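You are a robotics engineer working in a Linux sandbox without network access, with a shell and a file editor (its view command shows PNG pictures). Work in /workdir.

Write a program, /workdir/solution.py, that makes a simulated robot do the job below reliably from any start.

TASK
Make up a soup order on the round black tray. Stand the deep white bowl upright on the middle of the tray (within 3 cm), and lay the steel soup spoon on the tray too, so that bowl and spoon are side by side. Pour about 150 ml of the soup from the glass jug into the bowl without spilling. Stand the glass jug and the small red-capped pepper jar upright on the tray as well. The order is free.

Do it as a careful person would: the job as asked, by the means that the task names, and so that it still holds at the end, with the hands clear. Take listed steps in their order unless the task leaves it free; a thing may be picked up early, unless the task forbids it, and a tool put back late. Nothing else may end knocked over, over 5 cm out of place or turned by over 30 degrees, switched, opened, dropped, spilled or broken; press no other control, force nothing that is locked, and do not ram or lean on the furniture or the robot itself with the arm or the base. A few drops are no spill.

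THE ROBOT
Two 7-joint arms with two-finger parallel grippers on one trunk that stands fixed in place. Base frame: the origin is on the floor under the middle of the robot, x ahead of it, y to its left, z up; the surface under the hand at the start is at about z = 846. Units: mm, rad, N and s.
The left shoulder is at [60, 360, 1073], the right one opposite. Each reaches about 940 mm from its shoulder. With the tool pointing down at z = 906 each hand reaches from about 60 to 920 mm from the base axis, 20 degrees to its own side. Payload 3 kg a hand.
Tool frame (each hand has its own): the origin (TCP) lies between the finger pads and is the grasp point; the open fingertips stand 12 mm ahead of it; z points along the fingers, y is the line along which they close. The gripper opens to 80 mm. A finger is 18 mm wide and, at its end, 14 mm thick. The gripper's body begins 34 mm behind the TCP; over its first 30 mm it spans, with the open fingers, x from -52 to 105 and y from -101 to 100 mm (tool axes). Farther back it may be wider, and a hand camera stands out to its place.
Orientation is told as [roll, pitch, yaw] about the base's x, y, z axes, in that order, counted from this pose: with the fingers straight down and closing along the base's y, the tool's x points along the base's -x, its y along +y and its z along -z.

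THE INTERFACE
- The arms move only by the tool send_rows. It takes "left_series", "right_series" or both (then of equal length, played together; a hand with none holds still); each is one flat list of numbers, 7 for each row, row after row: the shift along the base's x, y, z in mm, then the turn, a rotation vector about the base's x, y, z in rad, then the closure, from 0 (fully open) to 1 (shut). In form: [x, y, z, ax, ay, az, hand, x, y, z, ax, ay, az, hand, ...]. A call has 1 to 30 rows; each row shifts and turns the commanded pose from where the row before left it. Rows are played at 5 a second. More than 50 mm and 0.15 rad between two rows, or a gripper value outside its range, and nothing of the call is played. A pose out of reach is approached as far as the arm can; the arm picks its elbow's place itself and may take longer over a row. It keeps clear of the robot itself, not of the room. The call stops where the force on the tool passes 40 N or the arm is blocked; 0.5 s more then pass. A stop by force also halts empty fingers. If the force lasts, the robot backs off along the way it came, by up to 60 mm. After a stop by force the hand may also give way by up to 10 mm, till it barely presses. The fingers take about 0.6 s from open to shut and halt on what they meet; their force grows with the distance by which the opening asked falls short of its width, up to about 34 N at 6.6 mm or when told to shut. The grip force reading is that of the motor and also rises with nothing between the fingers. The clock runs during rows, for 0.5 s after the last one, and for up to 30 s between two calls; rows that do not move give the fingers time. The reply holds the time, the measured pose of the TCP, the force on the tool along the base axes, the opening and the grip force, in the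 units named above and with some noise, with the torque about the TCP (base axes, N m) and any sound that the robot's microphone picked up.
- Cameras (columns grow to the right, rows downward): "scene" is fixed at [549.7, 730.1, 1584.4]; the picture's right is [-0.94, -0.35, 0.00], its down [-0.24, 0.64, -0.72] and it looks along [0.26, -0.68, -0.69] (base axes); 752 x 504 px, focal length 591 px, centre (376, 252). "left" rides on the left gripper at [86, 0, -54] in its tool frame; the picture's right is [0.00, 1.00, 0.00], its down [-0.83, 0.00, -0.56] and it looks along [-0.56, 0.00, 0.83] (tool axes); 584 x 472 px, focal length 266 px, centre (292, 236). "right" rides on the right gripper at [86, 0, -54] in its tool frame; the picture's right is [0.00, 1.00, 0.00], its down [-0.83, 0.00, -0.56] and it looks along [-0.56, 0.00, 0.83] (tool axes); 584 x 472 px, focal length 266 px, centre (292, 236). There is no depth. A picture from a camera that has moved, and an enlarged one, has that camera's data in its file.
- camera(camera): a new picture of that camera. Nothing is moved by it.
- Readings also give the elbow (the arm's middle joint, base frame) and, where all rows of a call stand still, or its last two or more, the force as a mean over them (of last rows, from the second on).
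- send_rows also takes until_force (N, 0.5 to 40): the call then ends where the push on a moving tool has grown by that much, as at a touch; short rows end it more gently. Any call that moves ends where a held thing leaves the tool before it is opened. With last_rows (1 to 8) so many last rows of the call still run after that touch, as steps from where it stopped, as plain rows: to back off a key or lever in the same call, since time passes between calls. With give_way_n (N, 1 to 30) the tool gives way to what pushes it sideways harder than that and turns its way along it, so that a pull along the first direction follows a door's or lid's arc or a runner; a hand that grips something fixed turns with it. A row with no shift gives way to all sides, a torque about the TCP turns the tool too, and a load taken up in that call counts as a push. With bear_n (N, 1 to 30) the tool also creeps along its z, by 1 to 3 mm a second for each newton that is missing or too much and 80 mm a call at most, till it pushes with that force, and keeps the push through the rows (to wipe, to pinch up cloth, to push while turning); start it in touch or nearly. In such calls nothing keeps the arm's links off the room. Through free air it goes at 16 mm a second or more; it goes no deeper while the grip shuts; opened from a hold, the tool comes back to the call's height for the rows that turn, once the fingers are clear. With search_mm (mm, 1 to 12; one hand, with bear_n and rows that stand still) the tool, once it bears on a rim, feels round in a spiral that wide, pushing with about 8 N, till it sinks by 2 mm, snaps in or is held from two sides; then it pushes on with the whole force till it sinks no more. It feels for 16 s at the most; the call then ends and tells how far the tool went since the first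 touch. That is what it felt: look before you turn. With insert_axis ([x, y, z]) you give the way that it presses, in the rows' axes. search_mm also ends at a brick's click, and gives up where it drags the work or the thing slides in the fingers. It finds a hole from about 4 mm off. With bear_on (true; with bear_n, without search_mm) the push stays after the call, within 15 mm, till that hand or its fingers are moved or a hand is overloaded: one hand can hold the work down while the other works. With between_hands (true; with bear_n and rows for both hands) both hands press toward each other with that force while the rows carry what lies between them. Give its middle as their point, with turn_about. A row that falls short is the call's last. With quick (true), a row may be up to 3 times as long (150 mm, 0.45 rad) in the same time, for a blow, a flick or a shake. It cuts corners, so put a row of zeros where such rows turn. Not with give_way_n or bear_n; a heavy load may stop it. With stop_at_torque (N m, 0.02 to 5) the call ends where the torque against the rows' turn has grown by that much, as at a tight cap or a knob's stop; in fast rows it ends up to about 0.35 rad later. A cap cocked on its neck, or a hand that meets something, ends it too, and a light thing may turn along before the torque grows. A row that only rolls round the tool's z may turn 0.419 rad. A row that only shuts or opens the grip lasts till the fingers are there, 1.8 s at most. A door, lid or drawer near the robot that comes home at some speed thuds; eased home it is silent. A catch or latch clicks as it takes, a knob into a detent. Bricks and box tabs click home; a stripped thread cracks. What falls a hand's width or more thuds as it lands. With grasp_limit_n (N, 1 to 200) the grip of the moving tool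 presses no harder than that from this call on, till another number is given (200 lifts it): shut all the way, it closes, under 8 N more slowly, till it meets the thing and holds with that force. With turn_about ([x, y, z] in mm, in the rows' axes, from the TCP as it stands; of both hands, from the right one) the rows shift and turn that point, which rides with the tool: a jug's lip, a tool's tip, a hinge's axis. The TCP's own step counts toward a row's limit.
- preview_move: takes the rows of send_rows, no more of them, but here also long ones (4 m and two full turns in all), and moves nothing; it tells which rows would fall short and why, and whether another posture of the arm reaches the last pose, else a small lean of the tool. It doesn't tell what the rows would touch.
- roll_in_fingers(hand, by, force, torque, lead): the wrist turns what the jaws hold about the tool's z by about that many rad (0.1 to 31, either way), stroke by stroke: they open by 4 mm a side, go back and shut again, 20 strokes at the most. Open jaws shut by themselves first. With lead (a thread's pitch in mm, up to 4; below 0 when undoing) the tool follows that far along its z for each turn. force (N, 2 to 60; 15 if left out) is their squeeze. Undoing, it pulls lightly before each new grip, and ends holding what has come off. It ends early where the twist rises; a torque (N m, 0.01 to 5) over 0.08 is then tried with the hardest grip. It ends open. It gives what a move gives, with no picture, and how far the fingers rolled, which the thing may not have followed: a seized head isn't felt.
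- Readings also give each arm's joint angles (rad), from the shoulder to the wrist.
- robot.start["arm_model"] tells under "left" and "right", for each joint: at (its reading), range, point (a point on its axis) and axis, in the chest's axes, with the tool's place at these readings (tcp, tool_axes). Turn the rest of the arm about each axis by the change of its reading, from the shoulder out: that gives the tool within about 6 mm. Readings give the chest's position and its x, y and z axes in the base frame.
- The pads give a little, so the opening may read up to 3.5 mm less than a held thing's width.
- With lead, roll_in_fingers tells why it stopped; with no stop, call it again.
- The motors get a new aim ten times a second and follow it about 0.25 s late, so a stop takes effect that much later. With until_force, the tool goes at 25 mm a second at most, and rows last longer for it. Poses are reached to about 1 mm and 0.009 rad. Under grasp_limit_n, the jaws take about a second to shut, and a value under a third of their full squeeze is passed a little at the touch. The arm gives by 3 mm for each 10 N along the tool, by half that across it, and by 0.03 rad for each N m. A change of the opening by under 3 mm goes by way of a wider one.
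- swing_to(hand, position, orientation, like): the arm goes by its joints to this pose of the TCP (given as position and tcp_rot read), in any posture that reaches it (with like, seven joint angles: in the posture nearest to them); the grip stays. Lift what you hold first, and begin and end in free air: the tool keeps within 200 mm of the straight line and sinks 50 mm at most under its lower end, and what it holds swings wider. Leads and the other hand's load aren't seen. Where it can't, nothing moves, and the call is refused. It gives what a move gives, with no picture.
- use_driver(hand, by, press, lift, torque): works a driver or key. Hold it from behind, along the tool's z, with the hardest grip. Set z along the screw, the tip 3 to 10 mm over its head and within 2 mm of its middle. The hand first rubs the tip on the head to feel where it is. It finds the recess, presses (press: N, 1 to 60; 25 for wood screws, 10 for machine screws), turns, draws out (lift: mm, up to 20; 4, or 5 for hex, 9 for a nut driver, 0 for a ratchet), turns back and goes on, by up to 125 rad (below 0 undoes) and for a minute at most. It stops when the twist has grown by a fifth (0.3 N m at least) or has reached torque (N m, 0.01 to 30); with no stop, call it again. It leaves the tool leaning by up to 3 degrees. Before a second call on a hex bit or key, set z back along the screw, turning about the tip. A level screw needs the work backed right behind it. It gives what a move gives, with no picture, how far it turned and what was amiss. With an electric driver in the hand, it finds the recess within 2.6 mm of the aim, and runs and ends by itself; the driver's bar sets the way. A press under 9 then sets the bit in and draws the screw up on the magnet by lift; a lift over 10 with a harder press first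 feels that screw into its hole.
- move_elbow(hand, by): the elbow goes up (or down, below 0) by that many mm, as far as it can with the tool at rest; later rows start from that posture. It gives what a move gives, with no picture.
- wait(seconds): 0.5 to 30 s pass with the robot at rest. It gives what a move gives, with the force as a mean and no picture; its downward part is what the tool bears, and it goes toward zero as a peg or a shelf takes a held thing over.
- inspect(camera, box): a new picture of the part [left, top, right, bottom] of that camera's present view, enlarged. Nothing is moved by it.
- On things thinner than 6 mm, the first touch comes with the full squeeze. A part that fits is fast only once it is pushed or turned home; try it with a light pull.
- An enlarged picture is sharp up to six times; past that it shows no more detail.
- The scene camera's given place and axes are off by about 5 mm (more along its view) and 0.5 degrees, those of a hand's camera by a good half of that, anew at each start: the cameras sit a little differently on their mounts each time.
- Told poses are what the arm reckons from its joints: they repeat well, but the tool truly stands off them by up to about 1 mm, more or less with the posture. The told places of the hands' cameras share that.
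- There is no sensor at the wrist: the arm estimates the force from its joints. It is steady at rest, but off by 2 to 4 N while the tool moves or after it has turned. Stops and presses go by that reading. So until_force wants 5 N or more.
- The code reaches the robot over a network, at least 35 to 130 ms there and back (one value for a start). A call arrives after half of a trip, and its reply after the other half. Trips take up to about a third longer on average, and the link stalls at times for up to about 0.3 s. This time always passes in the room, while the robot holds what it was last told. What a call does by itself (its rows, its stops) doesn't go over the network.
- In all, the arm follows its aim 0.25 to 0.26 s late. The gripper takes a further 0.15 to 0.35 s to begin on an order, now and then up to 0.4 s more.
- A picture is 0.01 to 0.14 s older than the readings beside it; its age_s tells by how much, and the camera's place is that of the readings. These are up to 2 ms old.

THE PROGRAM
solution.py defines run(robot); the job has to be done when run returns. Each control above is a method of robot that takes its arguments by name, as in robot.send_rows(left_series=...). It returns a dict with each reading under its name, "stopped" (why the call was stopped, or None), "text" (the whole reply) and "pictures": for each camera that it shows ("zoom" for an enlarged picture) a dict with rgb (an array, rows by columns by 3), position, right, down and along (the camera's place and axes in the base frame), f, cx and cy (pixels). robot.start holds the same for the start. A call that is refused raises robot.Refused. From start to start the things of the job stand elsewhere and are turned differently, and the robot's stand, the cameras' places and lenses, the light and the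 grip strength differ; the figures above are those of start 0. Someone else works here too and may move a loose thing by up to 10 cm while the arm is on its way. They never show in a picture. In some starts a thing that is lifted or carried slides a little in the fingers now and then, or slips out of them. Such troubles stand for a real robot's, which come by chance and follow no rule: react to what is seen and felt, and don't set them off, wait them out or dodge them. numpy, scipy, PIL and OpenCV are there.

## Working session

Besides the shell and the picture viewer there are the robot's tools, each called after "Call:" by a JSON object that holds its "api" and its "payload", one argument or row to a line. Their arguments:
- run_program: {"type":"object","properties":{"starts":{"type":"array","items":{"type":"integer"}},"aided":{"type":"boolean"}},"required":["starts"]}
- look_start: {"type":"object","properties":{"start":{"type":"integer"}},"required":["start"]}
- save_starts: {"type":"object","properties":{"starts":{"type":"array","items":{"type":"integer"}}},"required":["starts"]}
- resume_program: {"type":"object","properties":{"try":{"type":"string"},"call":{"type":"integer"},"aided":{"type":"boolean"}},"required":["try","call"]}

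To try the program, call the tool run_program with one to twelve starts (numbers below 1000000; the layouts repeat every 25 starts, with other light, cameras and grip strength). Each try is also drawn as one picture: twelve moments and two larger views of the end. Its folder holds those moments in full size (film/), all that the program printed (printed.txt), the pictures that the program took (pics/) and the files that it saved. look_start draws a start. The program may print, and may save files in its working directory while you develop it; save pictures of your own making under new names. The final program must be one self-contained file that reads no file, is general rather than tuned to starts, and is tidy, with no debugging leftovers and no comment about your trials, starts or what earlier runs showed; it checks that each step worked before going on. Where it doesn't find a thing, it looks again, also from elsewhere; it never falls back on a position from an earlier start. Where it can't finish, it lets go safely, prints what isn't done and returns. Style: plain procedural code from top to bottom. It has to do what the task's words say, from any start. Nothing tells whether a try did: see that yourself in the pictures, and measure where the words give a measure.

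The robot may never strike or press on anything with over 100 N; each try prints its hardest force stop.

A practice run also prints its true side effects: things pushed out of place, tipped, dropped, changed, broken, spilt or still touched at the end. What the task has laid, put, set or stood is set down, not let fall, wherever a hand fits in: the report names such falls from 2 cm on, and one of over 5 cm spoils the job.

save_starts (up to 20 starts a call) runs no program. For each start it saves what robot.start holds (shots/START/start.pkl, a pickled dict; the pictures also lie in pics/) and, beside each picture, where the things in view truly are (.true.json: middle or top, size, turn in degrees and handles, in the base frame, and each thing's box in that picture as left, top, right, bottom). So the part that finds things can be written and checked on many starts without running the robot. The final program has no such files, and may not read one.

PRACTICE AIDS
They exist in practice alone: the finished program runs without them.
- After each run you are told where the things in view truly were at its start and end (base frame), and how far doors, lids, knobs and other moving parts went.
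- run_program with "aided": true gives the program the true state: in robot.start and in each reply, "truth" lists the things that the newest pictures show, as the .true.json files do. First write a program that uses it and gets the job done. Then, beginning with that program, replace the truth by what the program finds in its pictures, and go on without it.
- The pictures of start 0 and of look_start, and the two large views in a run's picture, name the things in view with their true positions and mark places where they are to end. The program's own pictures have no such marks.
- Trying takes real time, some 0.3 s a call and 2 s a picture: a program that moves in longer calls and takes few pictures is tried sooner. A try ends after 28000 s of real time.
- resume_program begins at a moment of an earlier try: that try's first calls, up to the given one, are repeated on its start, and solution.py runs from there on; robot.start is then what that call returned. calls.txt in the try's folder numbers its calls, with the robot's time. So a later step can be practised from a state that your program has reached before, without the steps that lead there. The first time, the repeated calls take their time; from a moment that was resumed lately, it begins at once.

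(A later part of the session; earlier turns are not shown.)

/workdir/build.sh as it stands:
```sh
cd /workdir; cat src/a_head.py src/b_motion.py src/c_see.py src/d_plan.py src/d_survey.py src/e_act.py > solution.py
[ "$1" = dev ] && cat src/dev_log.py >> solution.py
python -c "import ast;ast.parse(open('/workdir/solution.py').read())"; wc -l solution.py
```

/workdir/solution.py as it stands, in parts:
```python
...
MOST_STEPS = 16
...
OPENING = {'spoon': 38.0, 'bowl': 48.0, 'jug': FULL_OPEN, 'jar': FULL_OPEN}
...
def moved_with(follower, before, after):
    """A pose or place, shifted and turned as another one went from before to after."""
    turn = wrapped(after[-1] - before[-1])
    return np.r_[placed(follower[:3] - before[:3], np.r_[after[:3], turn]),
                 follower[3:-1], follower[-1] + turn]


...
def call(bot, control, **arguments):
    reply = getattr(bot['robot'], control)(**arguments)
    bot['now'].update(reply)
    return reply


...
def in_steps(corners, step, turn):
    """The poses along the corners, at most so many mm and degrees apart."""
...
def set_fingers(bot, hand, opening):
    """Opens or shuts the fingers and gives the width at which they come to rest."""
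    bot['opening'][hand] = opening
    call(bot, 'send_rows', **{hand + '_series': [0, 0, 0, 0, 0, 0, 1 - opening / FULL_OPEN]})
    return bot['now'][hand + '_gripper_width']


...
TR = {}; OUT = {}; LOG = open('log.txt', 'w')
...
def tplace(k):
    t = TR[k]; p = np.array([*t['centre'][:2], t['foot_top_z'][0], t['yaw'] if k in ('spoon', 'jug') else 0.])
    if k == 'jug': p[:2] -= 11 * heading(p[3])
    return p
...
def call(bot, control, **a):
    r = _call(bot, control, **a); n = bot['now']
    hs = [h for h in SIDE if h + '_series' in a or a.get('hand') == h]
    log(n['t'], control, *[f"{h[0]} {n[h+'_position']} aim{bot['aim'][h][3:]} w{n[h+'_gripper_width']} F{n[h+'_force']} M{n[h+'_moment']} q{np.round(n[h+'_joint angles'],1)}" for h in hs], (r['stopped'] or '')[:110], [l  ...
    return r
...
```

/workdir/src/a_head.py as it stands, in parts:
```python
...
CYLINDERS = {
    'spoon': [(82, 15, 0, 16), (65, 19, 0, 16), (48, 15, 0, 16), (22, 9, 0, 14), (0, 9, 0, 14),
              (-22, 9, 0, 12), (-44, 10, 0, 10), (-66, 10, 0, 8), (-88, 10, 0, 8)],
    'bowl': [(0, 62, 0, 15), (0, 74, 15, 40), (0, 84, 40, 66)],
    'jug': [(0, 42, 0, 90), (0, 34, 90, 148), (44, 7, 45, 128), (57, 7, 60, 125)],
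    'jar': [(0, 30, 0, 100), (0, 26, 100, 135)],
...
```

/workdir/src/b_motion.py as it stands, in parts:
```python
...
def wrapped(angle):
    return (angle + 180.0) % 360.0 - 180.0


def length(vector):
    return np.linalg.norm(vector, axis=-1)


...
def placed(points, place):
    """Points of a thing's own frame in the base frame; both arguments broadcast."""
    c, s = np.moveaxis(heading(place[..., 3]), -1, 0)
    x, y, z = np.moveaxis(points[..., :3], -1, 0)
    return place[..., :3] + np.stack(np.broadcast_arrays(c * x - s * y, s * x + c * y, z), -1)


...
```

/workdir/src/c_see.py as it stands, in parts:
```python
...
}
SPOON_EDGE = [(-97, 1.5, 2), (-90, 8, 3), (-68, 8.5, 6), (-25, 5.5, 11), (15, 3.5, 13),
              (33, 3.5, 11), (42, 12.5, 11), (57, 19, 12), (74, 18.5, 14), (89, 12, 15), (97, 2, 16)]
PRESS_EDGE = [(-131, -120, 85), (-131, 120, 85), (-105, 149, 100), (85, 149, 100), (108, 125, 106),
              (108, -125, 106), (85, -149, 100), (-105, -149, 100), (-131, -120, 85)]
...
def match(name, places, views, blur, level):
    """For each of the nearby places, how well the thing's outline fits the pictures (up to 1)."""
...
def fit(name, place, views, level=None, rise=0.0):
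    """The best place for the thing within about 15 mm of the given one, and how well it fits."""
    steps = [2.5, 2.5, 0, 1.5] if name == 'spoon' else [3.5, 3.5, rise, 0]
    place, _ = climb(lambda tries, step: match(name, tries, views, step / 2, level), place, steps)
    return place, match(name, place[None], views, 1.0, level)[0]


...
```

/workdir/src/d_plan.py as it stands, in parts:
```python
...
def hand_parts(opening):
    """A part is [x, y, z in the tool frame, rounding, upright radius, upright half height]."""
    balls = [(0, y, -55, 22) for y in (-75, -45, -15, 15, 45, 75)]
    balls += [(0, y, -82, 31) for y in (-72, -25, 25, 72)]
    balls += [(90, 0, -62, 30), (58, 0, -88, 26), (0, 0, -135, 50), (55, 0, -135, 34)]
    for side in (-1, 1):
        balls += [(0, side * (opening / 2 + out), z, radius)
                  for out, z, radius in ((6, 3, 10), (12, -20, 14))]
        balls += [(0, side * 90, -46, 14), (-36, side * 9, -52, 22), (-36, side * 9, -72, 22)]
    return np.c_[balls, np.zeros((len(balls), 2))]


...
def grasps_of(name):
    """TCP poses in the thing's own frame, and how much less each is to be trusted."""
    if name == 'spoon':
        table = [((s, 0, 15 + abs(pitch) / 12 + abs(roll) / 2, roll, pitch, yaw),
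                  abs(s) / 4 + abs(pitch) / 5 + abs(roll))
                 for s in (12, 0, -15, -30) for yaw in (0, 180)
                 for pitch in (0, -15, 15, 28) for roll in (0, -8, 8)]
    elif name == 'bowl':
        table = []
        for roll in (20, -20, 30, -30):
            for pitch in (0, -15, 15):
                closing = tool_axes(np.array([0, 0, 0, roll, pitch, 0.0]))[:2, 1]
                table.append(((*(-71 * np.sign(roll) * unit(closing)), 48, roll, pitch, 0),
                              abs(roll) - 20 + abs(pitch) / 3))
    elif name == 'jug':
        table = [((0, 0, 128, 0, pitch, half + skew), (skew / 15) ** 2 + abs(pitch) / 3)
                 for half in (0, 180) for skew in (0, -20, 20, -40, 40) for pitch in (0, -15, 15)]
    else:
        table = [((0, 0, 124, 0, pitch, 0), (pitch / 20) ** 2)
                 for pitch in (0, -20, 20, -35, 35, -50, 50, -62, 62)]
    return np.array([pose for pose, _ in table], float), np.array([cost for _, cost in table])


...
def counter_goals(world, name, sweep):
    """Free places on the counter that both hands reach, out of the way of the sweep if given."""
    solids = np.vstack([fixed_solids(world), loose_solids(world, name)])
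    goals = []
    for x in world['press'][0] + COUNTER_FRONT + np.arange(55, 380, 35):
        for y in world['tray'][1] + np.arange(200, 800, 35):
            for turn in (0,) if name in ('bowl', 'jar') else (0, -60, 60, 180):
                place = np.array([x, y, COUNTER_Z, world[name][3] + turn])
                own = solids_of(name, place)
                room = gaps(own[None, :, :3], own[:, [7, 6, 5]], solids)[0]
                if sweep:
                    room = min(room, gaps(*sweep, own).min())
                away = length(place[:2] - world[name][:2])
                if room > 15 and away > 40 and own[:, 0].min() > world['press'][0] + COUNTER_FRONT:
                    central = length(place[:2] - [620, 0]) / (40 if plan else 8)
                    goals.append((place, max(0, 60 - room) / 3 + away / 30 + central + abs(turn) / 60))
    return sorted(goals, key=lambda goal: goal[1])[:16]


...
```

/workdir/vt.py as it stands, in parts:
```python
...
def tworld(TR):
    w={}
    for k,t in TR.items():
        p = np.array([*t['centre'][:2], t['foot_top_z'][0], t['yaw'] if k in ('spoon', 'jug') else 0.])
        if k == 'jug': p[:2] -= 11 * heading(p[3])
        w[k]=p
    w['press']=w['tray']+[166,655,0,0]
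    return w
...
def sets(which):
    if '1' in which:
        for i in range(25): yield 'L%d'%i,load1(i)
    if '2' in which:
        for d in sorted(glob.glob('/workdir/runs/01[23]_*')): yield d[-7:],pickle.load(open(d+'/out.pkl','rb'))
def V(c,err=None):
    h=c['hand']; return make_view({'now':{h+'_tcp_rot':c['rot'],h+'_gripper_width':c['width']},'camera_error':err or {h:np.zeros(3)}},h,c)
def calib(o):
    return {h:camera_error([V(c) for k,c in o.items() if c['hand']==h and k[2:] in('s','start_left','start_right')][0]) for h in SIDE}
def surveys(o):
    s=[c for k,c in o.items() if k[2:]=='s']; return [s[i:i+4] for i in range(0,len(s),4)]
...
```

```bash
cd /workdir && cat > t15.py <<'E'
from vt import *
D=[]
for nm,o in sets('2'):
    e=calib(o); last=None
    for k,c in o.items():
        if k[2:] in CYLINDERS: last=k[2:]
        if last=='spoon' and k[2:] in('spoon','after'):
            v=V(c,e); t=tworld(c['truth'])['spoon']
            if length(t[:2]-v['tcp'][:2])<45: D.append(([v],t))
    s=surveys(o)[0]; D.append(([V(c,e) for c in s],tworld(s[-1]['truth'])['spoon']))
print(len(D))
import vt
o0=vt.along_edge
def val(P):
    SPOON_EDGE[:]=[tuple(p) for p in P]
    G=np.array([(0,y,0,a) for y in(-1,0,1) for a in(-.6,0,.6)],float)
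    return np.mean([match('spoon',np.c_[placed(G,t),G[:,3]+t[3]],vs,.5,None).max() for vs,t in D])
def rep():
    R=[]
    for vs,t in D:
        p,q=fit('spoon',t+[3,-2,0,2],vs); d=p-t; R.append([*placed(d,np.array([0,0,0,-t[3]]))[:2],wrapped(d[3]),q*100])
    R=np.array(R); print(R.mean(0),R.std(0),R.min(0),R.max(0))
B=np.array(SPOON_EDGE,float); best=val(B); rep()
for d in (2,1,1,.5):
    for i in range(len(B)):
        for j,k in ((0,2),(1,.5),(2,1)):
            if j==0 and i in(0,len(B)-1): continue
            for s in (-d,d):
                P=B.copy(); P[i,j]+=s*k; v=val(P)
                if v>best+.001: B,best=P,v
print(B.tolist(),best); val(B); rep()
E
python t15.py
```

```text
47
[-3.7  0.2 -0.1 65.8] [ 2.8  1.1  1.  19.5] [-9.4 -2.9 -3.5 34.1] [ 0.8  2.7  2.4 97.8]
[[-97.0, 2.5, 2.0], [-92.0, 8.0, 2.0], [-68.0, 8.5, 4.0], [-29.0, 5.25, 11.0], [15.0, 3.5, 13.0], [31.0, 4.5, 9.0], [38.0, 12.0, 9.0], [53.0, 19.0, 10.0], [73.0, 18.5, 10.0], [89.0, 11.0, 10.5], [97.0, 3.0, 12.5]] 0.7039287
[-0.2  0.2  0.1 68. ] [ 1.7  1.1  0.8 18.9] [-5.6 -2.9 -1.8 34.7] [ 4.5  2.6  3.2 97.4]
```

```bash
cd /workdir && python - <<'E'
s=open('src/c_see.py').read()
i=s.index("SPOON_EDGE = "); j=s.index("PRESS_EDGE")
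s=s[:i]+'''SPOON_EDGE = [(-97, 2.5, 2), (-92, 8, 2), (-68, 8.5, 4), (-29, 5.2, 11), (15, 3.5, 13), (31, 4.5, 9),
              (38, 12, 9), (53, 19, 10), (73, 18.5, 10), (89, 11, 10.5), (97, 3, 12.5)]
'''+s[j:]
open('src/c_see.py','w').write(s)
s=open('src/d_plan.py').read()
s=s.replace("(40 if plan else 8)","(40 if sweep else 8)")
s=s.replace("abs(s) / 4 + abs(pitch) / 5 + abs(roll))","((s - 8) / 7) ** 2 + abs(pitch) / 5 + abs(roll))").replace("for s in (12, 0, -15, -30)","for s in (20, 8, -4, -16)")
s=s.replace("balls += [(90, 0, -62, 30), (58, 0, -88, 26), (0, 0, -135, 50), (55, 0, -135, 34)]","balls += [(0, 0, 3, 10), (90, 0, -62, 30), (58, 0, -88, 26), (0, 0, -135, 50), (55, 0, -135, 34)]")
open('src/d_plan.py','w').write(s)
E
cat > src/dev_drop.py <<'E'

# ---- dev: drop things over the rim
import os
RG = np.random.default_rng(int.from_bytes(os.urandom(4), 'little'))
DROPS = @DROPS@; STOP_AFTER = @STOP@
CUR = {}
_transfer = transfer
class Done(Exception): pass
def transfer(bot, world, plan):
    CUR.update(plan=plan, world=world)
    ok = _transfer(bot, world, plan)
    if ok and plan['name'] == STOP_AFTER and plan['goal'][2] > 851: raise Done
    return ok
_move = move
def move(bot, hand, *poses, **k):
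    p = CUR.get('plan')
    if p and k.get('step') == 20.0 and DROPS.get(p['name']) and p['goal'][2] > 851:
        name, w = p['name'], CUR['world']; r = RG.uniform(*DROPS[name][0])
        way = in_steps([bot['aim'][hand], *poses], 3, 2)
        d = np.array([length(moved_with(w[name], p['pick'], q)[:2] - w['tray'][:2]) for q in way])
        if d[0] > r:
            DROPS[name].pop(0); n = np.argmax(d < r)
            _move(bot, hand, *way[n % 6:n + 1:6], **k); set_fingers(bot, hand, OPENING[name]); call(bot, 'wait', seconds=1.5); call(bot, 'camera', camera=hand)
            print('DROP', name, round(r), name in TR and ((tplace(name) - tplace('tray')).astype(int).tolist(), TR[name]['tilt']))
            return False
    return _move(bot, hand, *poses, **k)
_make_view = make_view
def make_view(bot, hand, picture):
    OUT['%03d%s' % (len(OUT), sys._getframe(2).f_code.co_name)] = dict(picture, truth={k: dict(t) for k, t in TR.items()}, hand=hand, tcp=bot['now'][hand + '_position'], rot=bot['now'][hand + '_tcp_rot'], width=bot['now'][hand + '_gripper_width'], err=dict(bot['camera_error']))
    return _make_view(bot, hand, picture)
_run = run
def run(robot):
    try: _run(robot)
    except Done: pass
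    finally: pickle.dump(OUT, open('out.pkl', 'wb'))
E
cat > bdrop.sh <<'E'
cd /workdir; sh build.sh dev; sed "s/@DROPS@/$1/; s/@STOP@/$2/" src/dev_drop.py >> solution.py; sed -i "s/^MOST_STEPS = .*/MOST_STEPS = ${3:-7}/" solution.py
E
python -m pyflakes solution.py 2>&1 | head -3; sh bdrop.sh "{'bowl': [(135, 250)]}" "'bowl'" 5
```

```text
python3.13: No module named pyflakes
1120 solution.py
```

Call:
{"api": "run_program", "payload": {
  "starts": [0,7,9,14,20,23],
  "aided": true
}}

```text
start 0: the program ran to its end; ended at 212 s after 118 calls; force stops 0; side effects: none; picture: runs/016_start0/film.png
truly, at the start (base frame, mm): deep bowl middle [855.0, 104.0, 883.0], turned -90.0 degrees; round serving tray middle [670.0, -155.0, 859.0], turned -90.0 degrees; soup spoon middle [633.0, 184.0, 858.0], turned 40.0 degrees; small glass jug middle [608.0, 338.0, 924.0], turned -112.0 degrees; spice jar middle [977.0, 251.0, 917.0], turned -20.0 degrees; sandwich press switch middle [699.0, 390.0, 878.0], turned to -7.0 degrees (shut -7.0, open 7.0); oblong plate middle [971.0, -150.0, 1053.0], turned -89.0 degrees; oblong plate middle [973.0, -147.0, 1042.0], turned -89.0 degrees; oblong plate middle [973.0, -150.0, 1032.0], turned -89.0 degrees; oblong plate middle [973.0, -147.0, 1021.0], turned -91.0 degrees; oblong plate middle [970.0, -149.0, 1010.0], turned -91.0 degrees; sandwich press plate middle [813.0, 500.0, 943.0], turned to -0.0 degrees (shut 0.0, open 100.0); oblong plate middle [974.0, -147.0, 1000.0], turned -91.0 degrees; oblong plate middle [973.0, -148.0, 989.0], turned -91.0 degrees; oblong plate middle [973.0, -148.0, 979.0], turned -91.0 degrees; oblong plate middle [973.0, -149.0, 968.0], turned -90.0 degrees
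truly, at the end (base frame, mm): deep bowl middle [751.0, 43.0, 896.0], turned -96.0 degrees; round serving tray middle [670.0, -155.0, 859.0], turned -90.0 degrees; soup spoon middle [674.0, -277.0, 866.0], turned 0.0 degrees; small glass jug middle [608.0, 338.0, 924.0], turned -112.0 degrees; spice jar middle [977.0, 251.0, 917.0], turned -20.0 degrees; sandwich press switch middle [699.0, 390.0, 878.0], turned to -7.0 degrees (shut -7.0, open 7.0); dishwasher power button middle [519.0, -746.0, 818.0], slid to -0.0 (shut 0.0, open 4.0); dishwasher start button middle [519.0, -786.0, 818.0], slid to -0.0 (shut 0.0, open 4.0)
truly, parts that move: sandwich press switch turns from -7 (shut) to 7 (open) degrees: -7 at the start, -7 to -7 on the way, -7 at the end; sandwich press plate turns from 0 (shut) to 100 (open) degrees: -0 at the start, -0 to -0 on the way, -0 at the end; fridge counter cutlery drawer slides from 0 (shut) to 344 (open) mm: 0 at the start, 0 to 0 on the way, 0 at the end; fridge counter right door turns from 0 (shut) to 105 (open) degrees: 0 at the start, 0 to 0 on the way, 0 at the end; toaster browning dial turns from 0 (shut) to 250 (open) degrees: 100 at the start, 100 to 100 on the way, 100 at the end; dishwasher power button slides from 0 (shut) to 4 (open) mm: -0 at the start, -0 to -0 on the way, -0 at the end; dishwasher start button slides from 0 (shut) to 4 (open) mm: -0 at the start, -0 to -0 on the way, -0 at the end
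DROP bowl 209 ([81, 198, -10, 0], 15)
The bowl did not arrive.
The bowl is not where it was.
The bowl is not where it was.
The bowl is not where it was.
Poured: 0 ml.
Not done: the bowl is not in its place on the tray; the jug is not in its place on the tray; the jar is not in its place on the tray; the portion is not right.

start 7: the program ran to its end; ended at 130 s after 73 calls; force stops 0; side effects: none; picture: runs/016_start7/film.png
truly, at the start (base frame, mm): deep bowl middle [855.0, 4.0, 883.0], turned -90.0 degrees; round serving tray middle [670.0, -255.0, 859.0], turned -90.0 degrees; soup spoon middle [623.0, 55.0, 858.0], turned 70.0 degrees; small glass jug middle [631.0, 234.0, 924.0], turned -63.0 degrees; spice jar middle [779.0, 150.0, 917.0], turned 176.0 degrees; sandwich press switch middle [699.0, 290.0, 878.0], turned to -7.0 degrees (shut -7.0, open 7.0); sandwich press plate middle [813.0, 400.0, 943.0], turned to -0.0 degrees (shut 0.0, open 100.0)
truly, at the end (base frame, mm): deep bowl middle [673.0, -262.0, 891.0], turned -85.0 degrees; round serving tray middle [670.0, -255.0, 859.0], turned -90.0 degrees; soup spoon middle [674.0, -377.0, 866.0], turned 1.0 degrees; small glass jug middle [631.0, 234.0, 924.0], turned -63.0 degrees; spice jar middle [779.0, 150.0, 917.0], turned 176.0 degrees; fridge counter cutlery drawer middle [689.0, -208.0, 728.0], slid to 0.0 (shut 0.0, open 344.0); oblong plate middle [972.0, -248.0, 937.0], turned -92.0 degrees; oblong plate middle [973.0, -249.0, 968.0], turned -90.0 degrees; oblong plate middle [973.0, -248.0, 958.0], turned -90.0 degrees; oblong plate middle [973.0, -248.0, 979.0], turned -91.0 degrees; oblong plate middle [973.0, -247.0, 947.0], turned -90.0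 degrees; oblong plate middle [970.0, -249.0, 1010.0], turned -91.0 degrees; oblong plate middle [971.0, -248.0, 916.0], turned -91.0 degrees; oblong plate middle [973.0, -248.0, 989.0], turned -91.0 degrees; oblong plate middle [974.0, -247.0, 1000.0], turned -91.0 degrees; oblong plate middle [973.0, -250.0, 926.0], turned -91.0 degrees
truly, parts that move: sandwich press switch turns from -7 (shut) to 7 (open) degrees: -7 at the start, -7 to -7 on the way, -7 at the end; sandwich press plate turns from 0 (shut) to 100 (open) degrees: -0 at the start, -0 to -0 on the way, -0 at the end; toaster browning dial turns from 0 (shut) to 250 (open) degrees: 100 at the start, 100 to 100 on the way, 100 at the end; wall power strip switch turns from -12 (shut) to 12 (open) degrees: 12 at the start, 12 to 12 on the way, 12 at the end; fridge counter cutlery drawer slides from 0 (shut) to 344 (open) mm: 0 at the start, 0 to 0 on the way, 0 at the end; fridge counter right door turns from 0 (shut) to 105 (open) degrees: 0 at the start, 0 to 0 on the way, 0 at the end
DROP bowl 234 ([92, 221, -11, 0], 11)
The bowl did not arrive.

start 9: the program ran to its end; ended at 138 s after 73 calls; force stops 0; side effects: none; picture: runs/016_start9/film.png
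truly, at the start (base frame, mm): deep bowl middle [855.0, 4.0, 883.0], turned -90.0 degrees; round serving tray middle [670.0, -255.0, 859.0], turned -90.0 degrees; soup spoon middle [597.0, 131.0, 858.0], turned -92.0 degrees; small glass jug middle [584.0, 392.0, 924.0], turned 106.0 degrees; spice jar middle [845.0, 181.0, 917.0], turned 42.0 degrees; sandwich press switch middle [699.0, 290.0, 878.0], turned to -7.0 degrees (shut -7.0, open 7.0); sandwich press plate middle [813.0, 400.0, 943.0], turned to -0.0 degrees (shut 0.0, open 100.0); sandwich press middle [836.0, 400.0, 884.0], turned -90.0 degrees
truly, at the end (base frame, mm): deep bowl middle [669.0, -253.0, 891.0], turned -96.0 degrees; round serving tray middle [670.0, -255.0, 859.0], turned -90.0 degrees; soup spoon middle [668.0, -377.0, 866.0], turned 1.0 degrees; small glass jug middle [584.0, 392.0, 924.0], turned 106.0 degrees; spice jar middle [845.0, 181.0, 917.0], turned 42.0 degrees; fridge counter cutlery drawer middle [689.0, -208.0, 728.0], slid to 0.0 (shut 0.0, open 344.0); oblong plate middle [972.0, -248.0, 937.0], turned -92.0 degrees; oblong plate middle [971.0, -248.0, 916.0], turned -91.0 degrees; oblong plate middle [973.0, -247.0, 947.0], turned -90.0 degrees; oblong plate middle [973.0, -248.0, 958.0], turned -90.0 degrees; oblong plate middle [973.0, -249.0, 968.0], turned -90.0 degrees; oblong plate middle [973.0, -248.0, 979.0], turned -91.0 degrees; oblong plate middle [973.0, -250.0, 926.0], turned -91.0 degrees; oblong plate middle [972.0, -249.0, 905.0], turned -91.0 degrees; oblong plate middle [973.0, -248.0, 989.0], turned -91.0 degrees; oblong plate middle [972.0, -250.0, 895.0], turned -91.0 degrees
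truly, parts that move: sandwich press switch turns from -7 (shut) to 7 (open) degrees: -7 at the start, -7 to -7 on the way, -7 at the end; sandwich press plate turns from 0 (shut) to 100 (open) degrees: -0 at the start, -0 to -0 on the way, -0 at the end; toaster browning dial turns from 0 (shut) to 250 (open) degrees: 100 at the start, 100 to 100 on the way, 100 at the end; toaster cancel button slides from 0 (shut) to 2 (open) mm: -0 at the start, -0 to -0 on the way, -0 at the end; fridge counter right door turns from 0 (shut) to 105 (open) degrees: 0 at the start, 0 to 0 on the way, 0 at the end; fridge counter cutlery drawer slides from 0 (shut) to 344 (open) mm: 0 at the start, 0 to 0 on the way, 0 at the end
DROP bowl 167 ([68, 142, 0, 0], 9)
The bowl did not arrive.

start 14: the program ran to its end; ended at 197 s after 100 calls; force stops 0; side effects: none; picture: runs/016_start14/film.png
truly, at the start (base frame, mm): deep bowl middle [855.0, 54.0, 883.0], turned -90.0 degrees; round serving tray middle [670.0, -205.0, 859.0], turned -90.0 degrees; soup spoon middle [629.0, 104.0, 858.0], turned -42.0 degrees; small glass jug middle [593.0, 439.0, 924.0], turned -155.0 degrees; spice jar middle [912.0, 235.0, 917.0], turned -68.0 degrees; oblong plate middle [972.0, -199.0, 1053.0], turned -89.0 degrees; oblong plate middle [973.0, -197.0, 1042.0], turned -89.0 degrees; oblong plate middle [973.0, -200.0, 1032.0], turned -89.0 degrees; oblong plate middle [973.0, -197.0, 1021.0], turned -91.0 degrees; oblong plate middle [970.0, -198.0, 1010.0], turned -91.0 degrees; oblong plate middle [974.0, -197.0, 1000.0], turned -91.0 degrees; oblong plate middle [973.0, -198.0, 989.0], turned -91.0 degrees; oblong plate middle [973.0, -198.0, 979.0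], turned -91.0 degrees; oblong plate middle [973.0, -199.0, 968.0], turned -90.0 degrees; oblong plate middle [973.0, -198.0, 958.0], turned -90.0 degrees; oblong plate middle [973.0, -197.0, 947.0], turned -90.0 degrees
truly, at the end (base frame, mm): deep bowl middle [766.0, 13.0, 893.0], turned -102.0 degrees; round serving tray middle [670.0, -205.0, 859.0], turned -90.0 degrees; soup spoon middle [672.0, -325.0, 866.0], turned 0.0 degrees; small glass jug middle [593.0, 439.0, 924.0], turned -155.0 degrees; spice jar middle [912.0, 235.0, 917.0], turned -68.0 degrees; sandwich press switch middle [699.0, 340.0, 878.0], turned to -7.0 degrees (shut -7.0, open 7.0)
truly, parts that move: sandwich press switch turns from -7 (shut) to 7 (open) degrees: -7 at the start, -7 to -7 on the way, -7 at the end; sandwich press plate turns from 0 (shut) to 100 (open) degrees: -0 at the start, -0 to -0 on the way, -0 at the end; toaster browning dial turns from 0 (shut) to 250 (open) degrees: 100 at the start, 100 to 100 on the way, 100 at the end; toaster cancel button slides from 0 (shut) to 2 (open) mm: -0 at the start, -0 to -0 on the way, -0 at the end; fridge counter right door turns from 0 (shut) to 105 (open) degrees: 0 at the start, 0 to 0 on the way, 0 at the end; fridge counter cutlery drawer slides from 0 (shut) to 344 (open) mm: 0 at the start, 0 to 0 on the way, 0 at the end
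The spoon did not arrive.
The bowl is not where it was.
DROP bowl 231 ([96, 218, -10, 0], 11)
The bowl did not arrive.
The bowl is not where it was.
Poured: 0 ml.
Not done: the bowl is not in its place on the tray; the jug is not in its place on the tray; the jar is not in its place on the tray; the portion is not right.

start 20: the program ran to its end; ended at 279 s after 148 calls; force stops 0; side effects: none; picture: runs/016_start20/film.png
truly, at the start (base frame, mm): deep bowl middle [855.0, 4.0, 883.0], turned -90.0 degrees; round serving tray middle [670.0, -255.0, 859.0], turned -90.0 degrees; soup spoon middle [650.0, 35.0, 858.0], turned -90.0 degrees; small glass jug middle [630.0, 189.0, 924.0], turned -90.0 degrees; spice jar middle [812.0, 191.0, 917.0], turned 61.0 degrees; sandwich press switch middle [699.0, 290.0, 878.0], turned to -7.0 degrees (shut -7.0, open 7.0); sandwich press plate middle [813.0, 400.0, 943.0], turned to -0.0 degrees (shut 0.0, open 100.0); sandwich press middle [836.0, 400.0, 884.0], turned -90.0 degrees; oblong plate middle [971.0, -250.0, 1053.0], turned -89.0 degrees
truly, at the end (base frame, mm): deep bowl middle [678.0, -261.0, 891.0], turned -78.0 degrees; round serving tray middle [670.0, -255.0, 859.0], turned -90.0 degrees; soup spoon middle [668.0, -379.0, 866.0], turned 0.0 degrees; small glass jug middle [568.0, -183.0, 932.0], turned 47.0 degrees; spice jar middle [696.0, -132.0, 925.0], turned 18.0 degrees; fridge counter cutlery drawer middle [689.0, -208.0, 728.0], slid to 0.0 (shut 0.0, open 344.0); oblong plate middle [972.0, -248.0, 937.0], turned -92.0 degrees; oblong plate middle [973.0, -249.0, 968.0], turned -90.0 degrees; oblong plate middle [973.0, -248.0, 958.0], turned -90.0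 degrees; oblong plate middle [973.0, -248.0, 979.0], turned -91.0 degrees; oblong plate middle [973.0, -247.0, 947.0], turned -90.0 degrees; oblong plate middle [971.0, -248.0, 916.0], turned -91.0 degrees; oblong plate middle [970.0, -249.0, 1010.0], turned -91.0 degrees; oblong plate middle [973.0, -248.0, 989.0], turned -91.0 degrees; oblong plate middle [973.0, -250.0, 926.0], turned -91.0 degrees; oblong plate middle [974.0, -247.0, 1000.0], turned -91.0 degrees
truly, parts that move: sandwich press switch turns from -7 (shut) to 7 (open) degrees: -7 at the start, -7 to -7 on the way, -7 at the end; sandwich press plate turns from 0 (shut) to 100 (open) degrees: -0 at the start, -0 to -0 on the way, -0 at the end; toaster browning dial turns from 0 (shut) to 250 (open) degrees: 100 at the start, 100 to 100 on the way, 100 at the end; wall power strip switch turns from -12 (shut) to 12 (open) degrees: 12 at the start, 12 to 12 on the way, 12 at the end; fridge counter cutlery drawer slides from 0 (shut) to 344 (open) mm: 0 at the start, 0 to 0 on the way, 0 at the end
DROP bowl 189 ([79, 164, 18, 0], 0)
The bowl did not arrive.

start 23: the program ran to its end; ended at 132 s after 73 calls; force stops 0; side effects: none; picture: runs/016_start23/film.png
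truly, at the start (base frame, mm): deep bowl middle [855.0, -46.0, 883.0], turned -90.0 degrees; round serving tray middle [670.0, -305.0, 859.0], turned -90.0 degrees; soup spoon middle [608.0, 26.0, 858.0], turned -58.0 degrees; small glass jug middle [611.0, 214.0, 924.0], turned -64.0 degrees; spice jar middle [924.0, 104.0, 917.0], turned 62.0 degrees; sandwich press plate middle [813.0, 350.0, 943.0], turned to -0.0 degrees (shut 0.0, open 100.0)
truly, at the end (base frame, mm): deep bowl middle [671.0, -311.0, 891.0], turned -86.0 degrees; round serving tray middle [670.0, -305.0, 859.0], turned -90.0 degrees; soup spoon middle [671.0, -427.0, 866.0], turned 0.0 degrees; small glass jug middle [611.0, 214.0, 924.0], turned -64.0 degrees; spice jar middle [924.0, 104.0, 917.0], turned 62.0 degrees; oblong plate middle [973.0, -299.0, 968.0], turned -90.0 degrees; oblong plate middle [973.0, -298.0, 979.0], turned -91.0 degrees; oblong plate middle [970.0, -298.0, 1010.0], turned -91.0 degrees; oblong plate middle [972.0, -298.0, 937.0], turned -92.0 degrees; oblong plate middle [973.0, -298.0, 958.0], turned -90.0 degrees; oblong plate middle [973.0, -297.0, 947.0], turned -90.0 degrees; oblong plate middle [973.0, -298.0, 989.0], turned -91.0 degrees; oblong plate middle [971.0, -298.0, 916.0], turned -91.0 degrees; oblong plate middle [974.0, -297.0, 1000.0], turned -91.0 degrees; oblong plate middle [973.0, -300.0, 926.0], turned -91.0 degrees; oblong plate middle [973.0, -297.0, 1021.0], turned -91.0 degrees
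truly, parts that move: sandwich press plate turns from 0 (shut) to 100 (open) degrees: -0 at the start, -0 to -0 on the way, -0 at the end; sandwich press switch turns from -7 (shut) to 7 (open) degrees: -7 at the start, -7 to -7 on the way, -7 at the end; fridge counter cutlery drawer slides from 0 (shut) to 344 (open) mm: 0 at the start, 0 to 0 on the way, 0 at the end; fridge counter right door turns from 0 (shut) to 105 (open) degrees: 0 at the start, 0 to 0 on the way, 0 at the end
DROP bowl 234 ([102, 215, -10, 0], 11)
The bowl did not arrive.
```

```bash
cd /workdir && for s in 0 7 9 14 20 23; do echo == $s; sed -n '/ wait /,$p' runs/016_start$s/log.txt | grep "# find bowl\|# fit .* bowl\|# next_tr" | cut -c1-140 | head -$([ $s = 20 ] && echo 12 || echo 5); done
```

```text
== 0
# find bowl [756.   51.5 850.    0. ] q0.56 err[ 5.   8.5 10.   0. ]
# next_transfer ['bowl', 'jug', 'jar'] bowl left c4 [756.  122.5 898.  -20.    0.    0. ] [ 679.8 -159.4  858.     0. ]
# fit line_up bowl [753.   44.1 850.    0. ] d[-3.  -7.4  0.   0. ] q0.46 err[ 2.   1.1 10.   0. ]
# fit line_up bowl [754.7  46.8 850.    0. ] d[1.8 2.6 0.  0. ] q0.35 err[ 3.7  3.8 10.   0. ]
# find bowl [757.4  49.8 850.    0. ] q0.53 err[ 6.4  6.8 10.   0. ]
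== 7
# find bowl [766.9 -30.4 850.    0. ] q0.74 err[ 4.9  3.6 11.   0. ]
# next_transfer ['bowl', 'jug', 'jar'] bowl left c4 [731.4  31.1 898.  -20.    0.   30. ] [ 679.1 -261.   858.     0. ]
# fit line_up bowl [766.  -31.9 850.    0. ] d[-0.9 -1.6  0.   0. ] q0.44 err[ 4.   2.1 11.   0. ]
# fit line_up bowl [766.  -32.5 850.    0. ] d[-0.5 -0.7  0.   0. ] q0.54 err[ 4.   1.5 11.   0. ]
# fit transfer bowl [ 670.9 -266.1  887.2    0. ] d[-8.2 -5.1 -6.8  0. ] q0.75 err[ 3.9 -1.1  3.2  0. ]
== 9
# find bowl [ 737.4 -117.2  858.     0. ] q0.65 err[-0.6 -4.2  8.   0. ]
# next_transfer ['bowl', 'jug', 'jar'] bowl left c3 [719.  -48.7 906.  -20.    0.   15. ] [ 677.6 -259.8  858.     0. ]
# fit line_up bowl [ 737.  -116.9  858.     0. ] d[-0.4  0.3  0.   0. ] q0.57 err[-1.  -3.9  8.   0. ]
# fit line_up bowl [ 736.9 -116.6  858.     0. ] d[-0.4  0.3  0.   0. ] q0.57 err[-1.1 -3.6  8.   0. ]
# fit transfer bowl [ 686.4 -260.4  885.6    0. ] d[ 8.8 -0.7 -8.4  0. ] q0.48 err[  9.4  -6.4 -16.4   0. ]
== 14
# find bowl [771.3  16.3 850.    0. ] q0.67 err[ 5.3  3.3 10.   0. ]
# next_transfer ['bowl', 'jug', 'jar'] bowl left c4 [771.3  87.3 898.  -20.    0.    0. ] [ 678.2 -207.8  858.     0. ]
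# fit line_up bowl [769.9  16.1 850.    0. ] d[-1.4 -0.2  0.   0. ] q0.41 err[ 3.9  3.1 10.   0. ]
# find bowl [771.   16.5 850.    0. ] q0.68 err[ 5.   3.5 10.   0. ]
== 20
# find bowl [764.4 -98.8 850.    0. ] q0.30 err[ 15.4  -7.8 -18.    0. ]
# find bowl [ 767.6 -103.   850.     0. ] q0.37 err[ 18.6 -12.  -18.    0. ]
# find bowl [ 930.8 -333.4  850.     0. ] q0.32 err[ 181.8 -242.4  -18.     0. ]
# next_transfer ['jug', 'jar'] jug left c15 [630. 199. 978.   0.   0. -88.] [ 561.2 -188.7  858.    48.9]
# find bowl [764.8 -98.8 850.    0. ] q0.31 err[ 15.8  -7.8 -18.    0. ]
# find bowl [769.4 -89.6 850.    0. ] q0.36 err[ 20.4   1.4 -18.    0. ]
# find bowl [ 931.  -330.5  850.     0. ] q0.30 err[ 182.  -239.5  -18.     0. ]
# next_transfer ['jar'] jar left c12 [ 809.7  188.8  974.     0.    20.  -120. ] [ 695.7 -131.2  858.     0. ]
# find bowl [ 749.8 -225.9  858.     0. ] q0.80 err[-1.2  0.1  0.   0. ]
# next_transfer ['bowl'] bowl right c7 [ 714.2 -287.4  906.    20.     0.   -30. ] [ 678.  -262.1  858.     0. ]
# fit line_up bowl [ 749.8 -226.2  858.     0. ] d[ 0.  -0.3  0.   0. ] q0.84 err[-1.2 -0.2  0.   0. ]
# fit line_up bowl [ 749.4 -225.9  858.     0. ] d[-0.4  0.3  0.   0. ] q0.86 err[-1.6  0.1  0.   0. ]
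== 23
# find bowl [774.5 -85.  850.    0. ] q0.69 err[ 2.5  5.  10.   0. ]
# next_transfer ['bowl', 'jug', 'jar'] bowl right c4 [739.  -23.5 898.  -20.    0.   30. ] [ 678.7 -308.9  858.     0. ]
# fit line_up bowl [776.6 -86.4 850.    0. ] d[ 2.1 -1.4  0.   0. ] q0.45 err[ 4.6  3.6 10.   0. ]
# fit line_up bowl [776.  -86.3 850.    0. ] d[0.4 0.2 0.  0. ] q0.49 err[ 4.   3.7 10.   0. ]
# fit transfer bowl [ 678.7 -309.1  889.     0. ] d[ 0.  -0.2 -5.   0. ] q0.75 err[ 3.7  0.9 14.   0. ]
```

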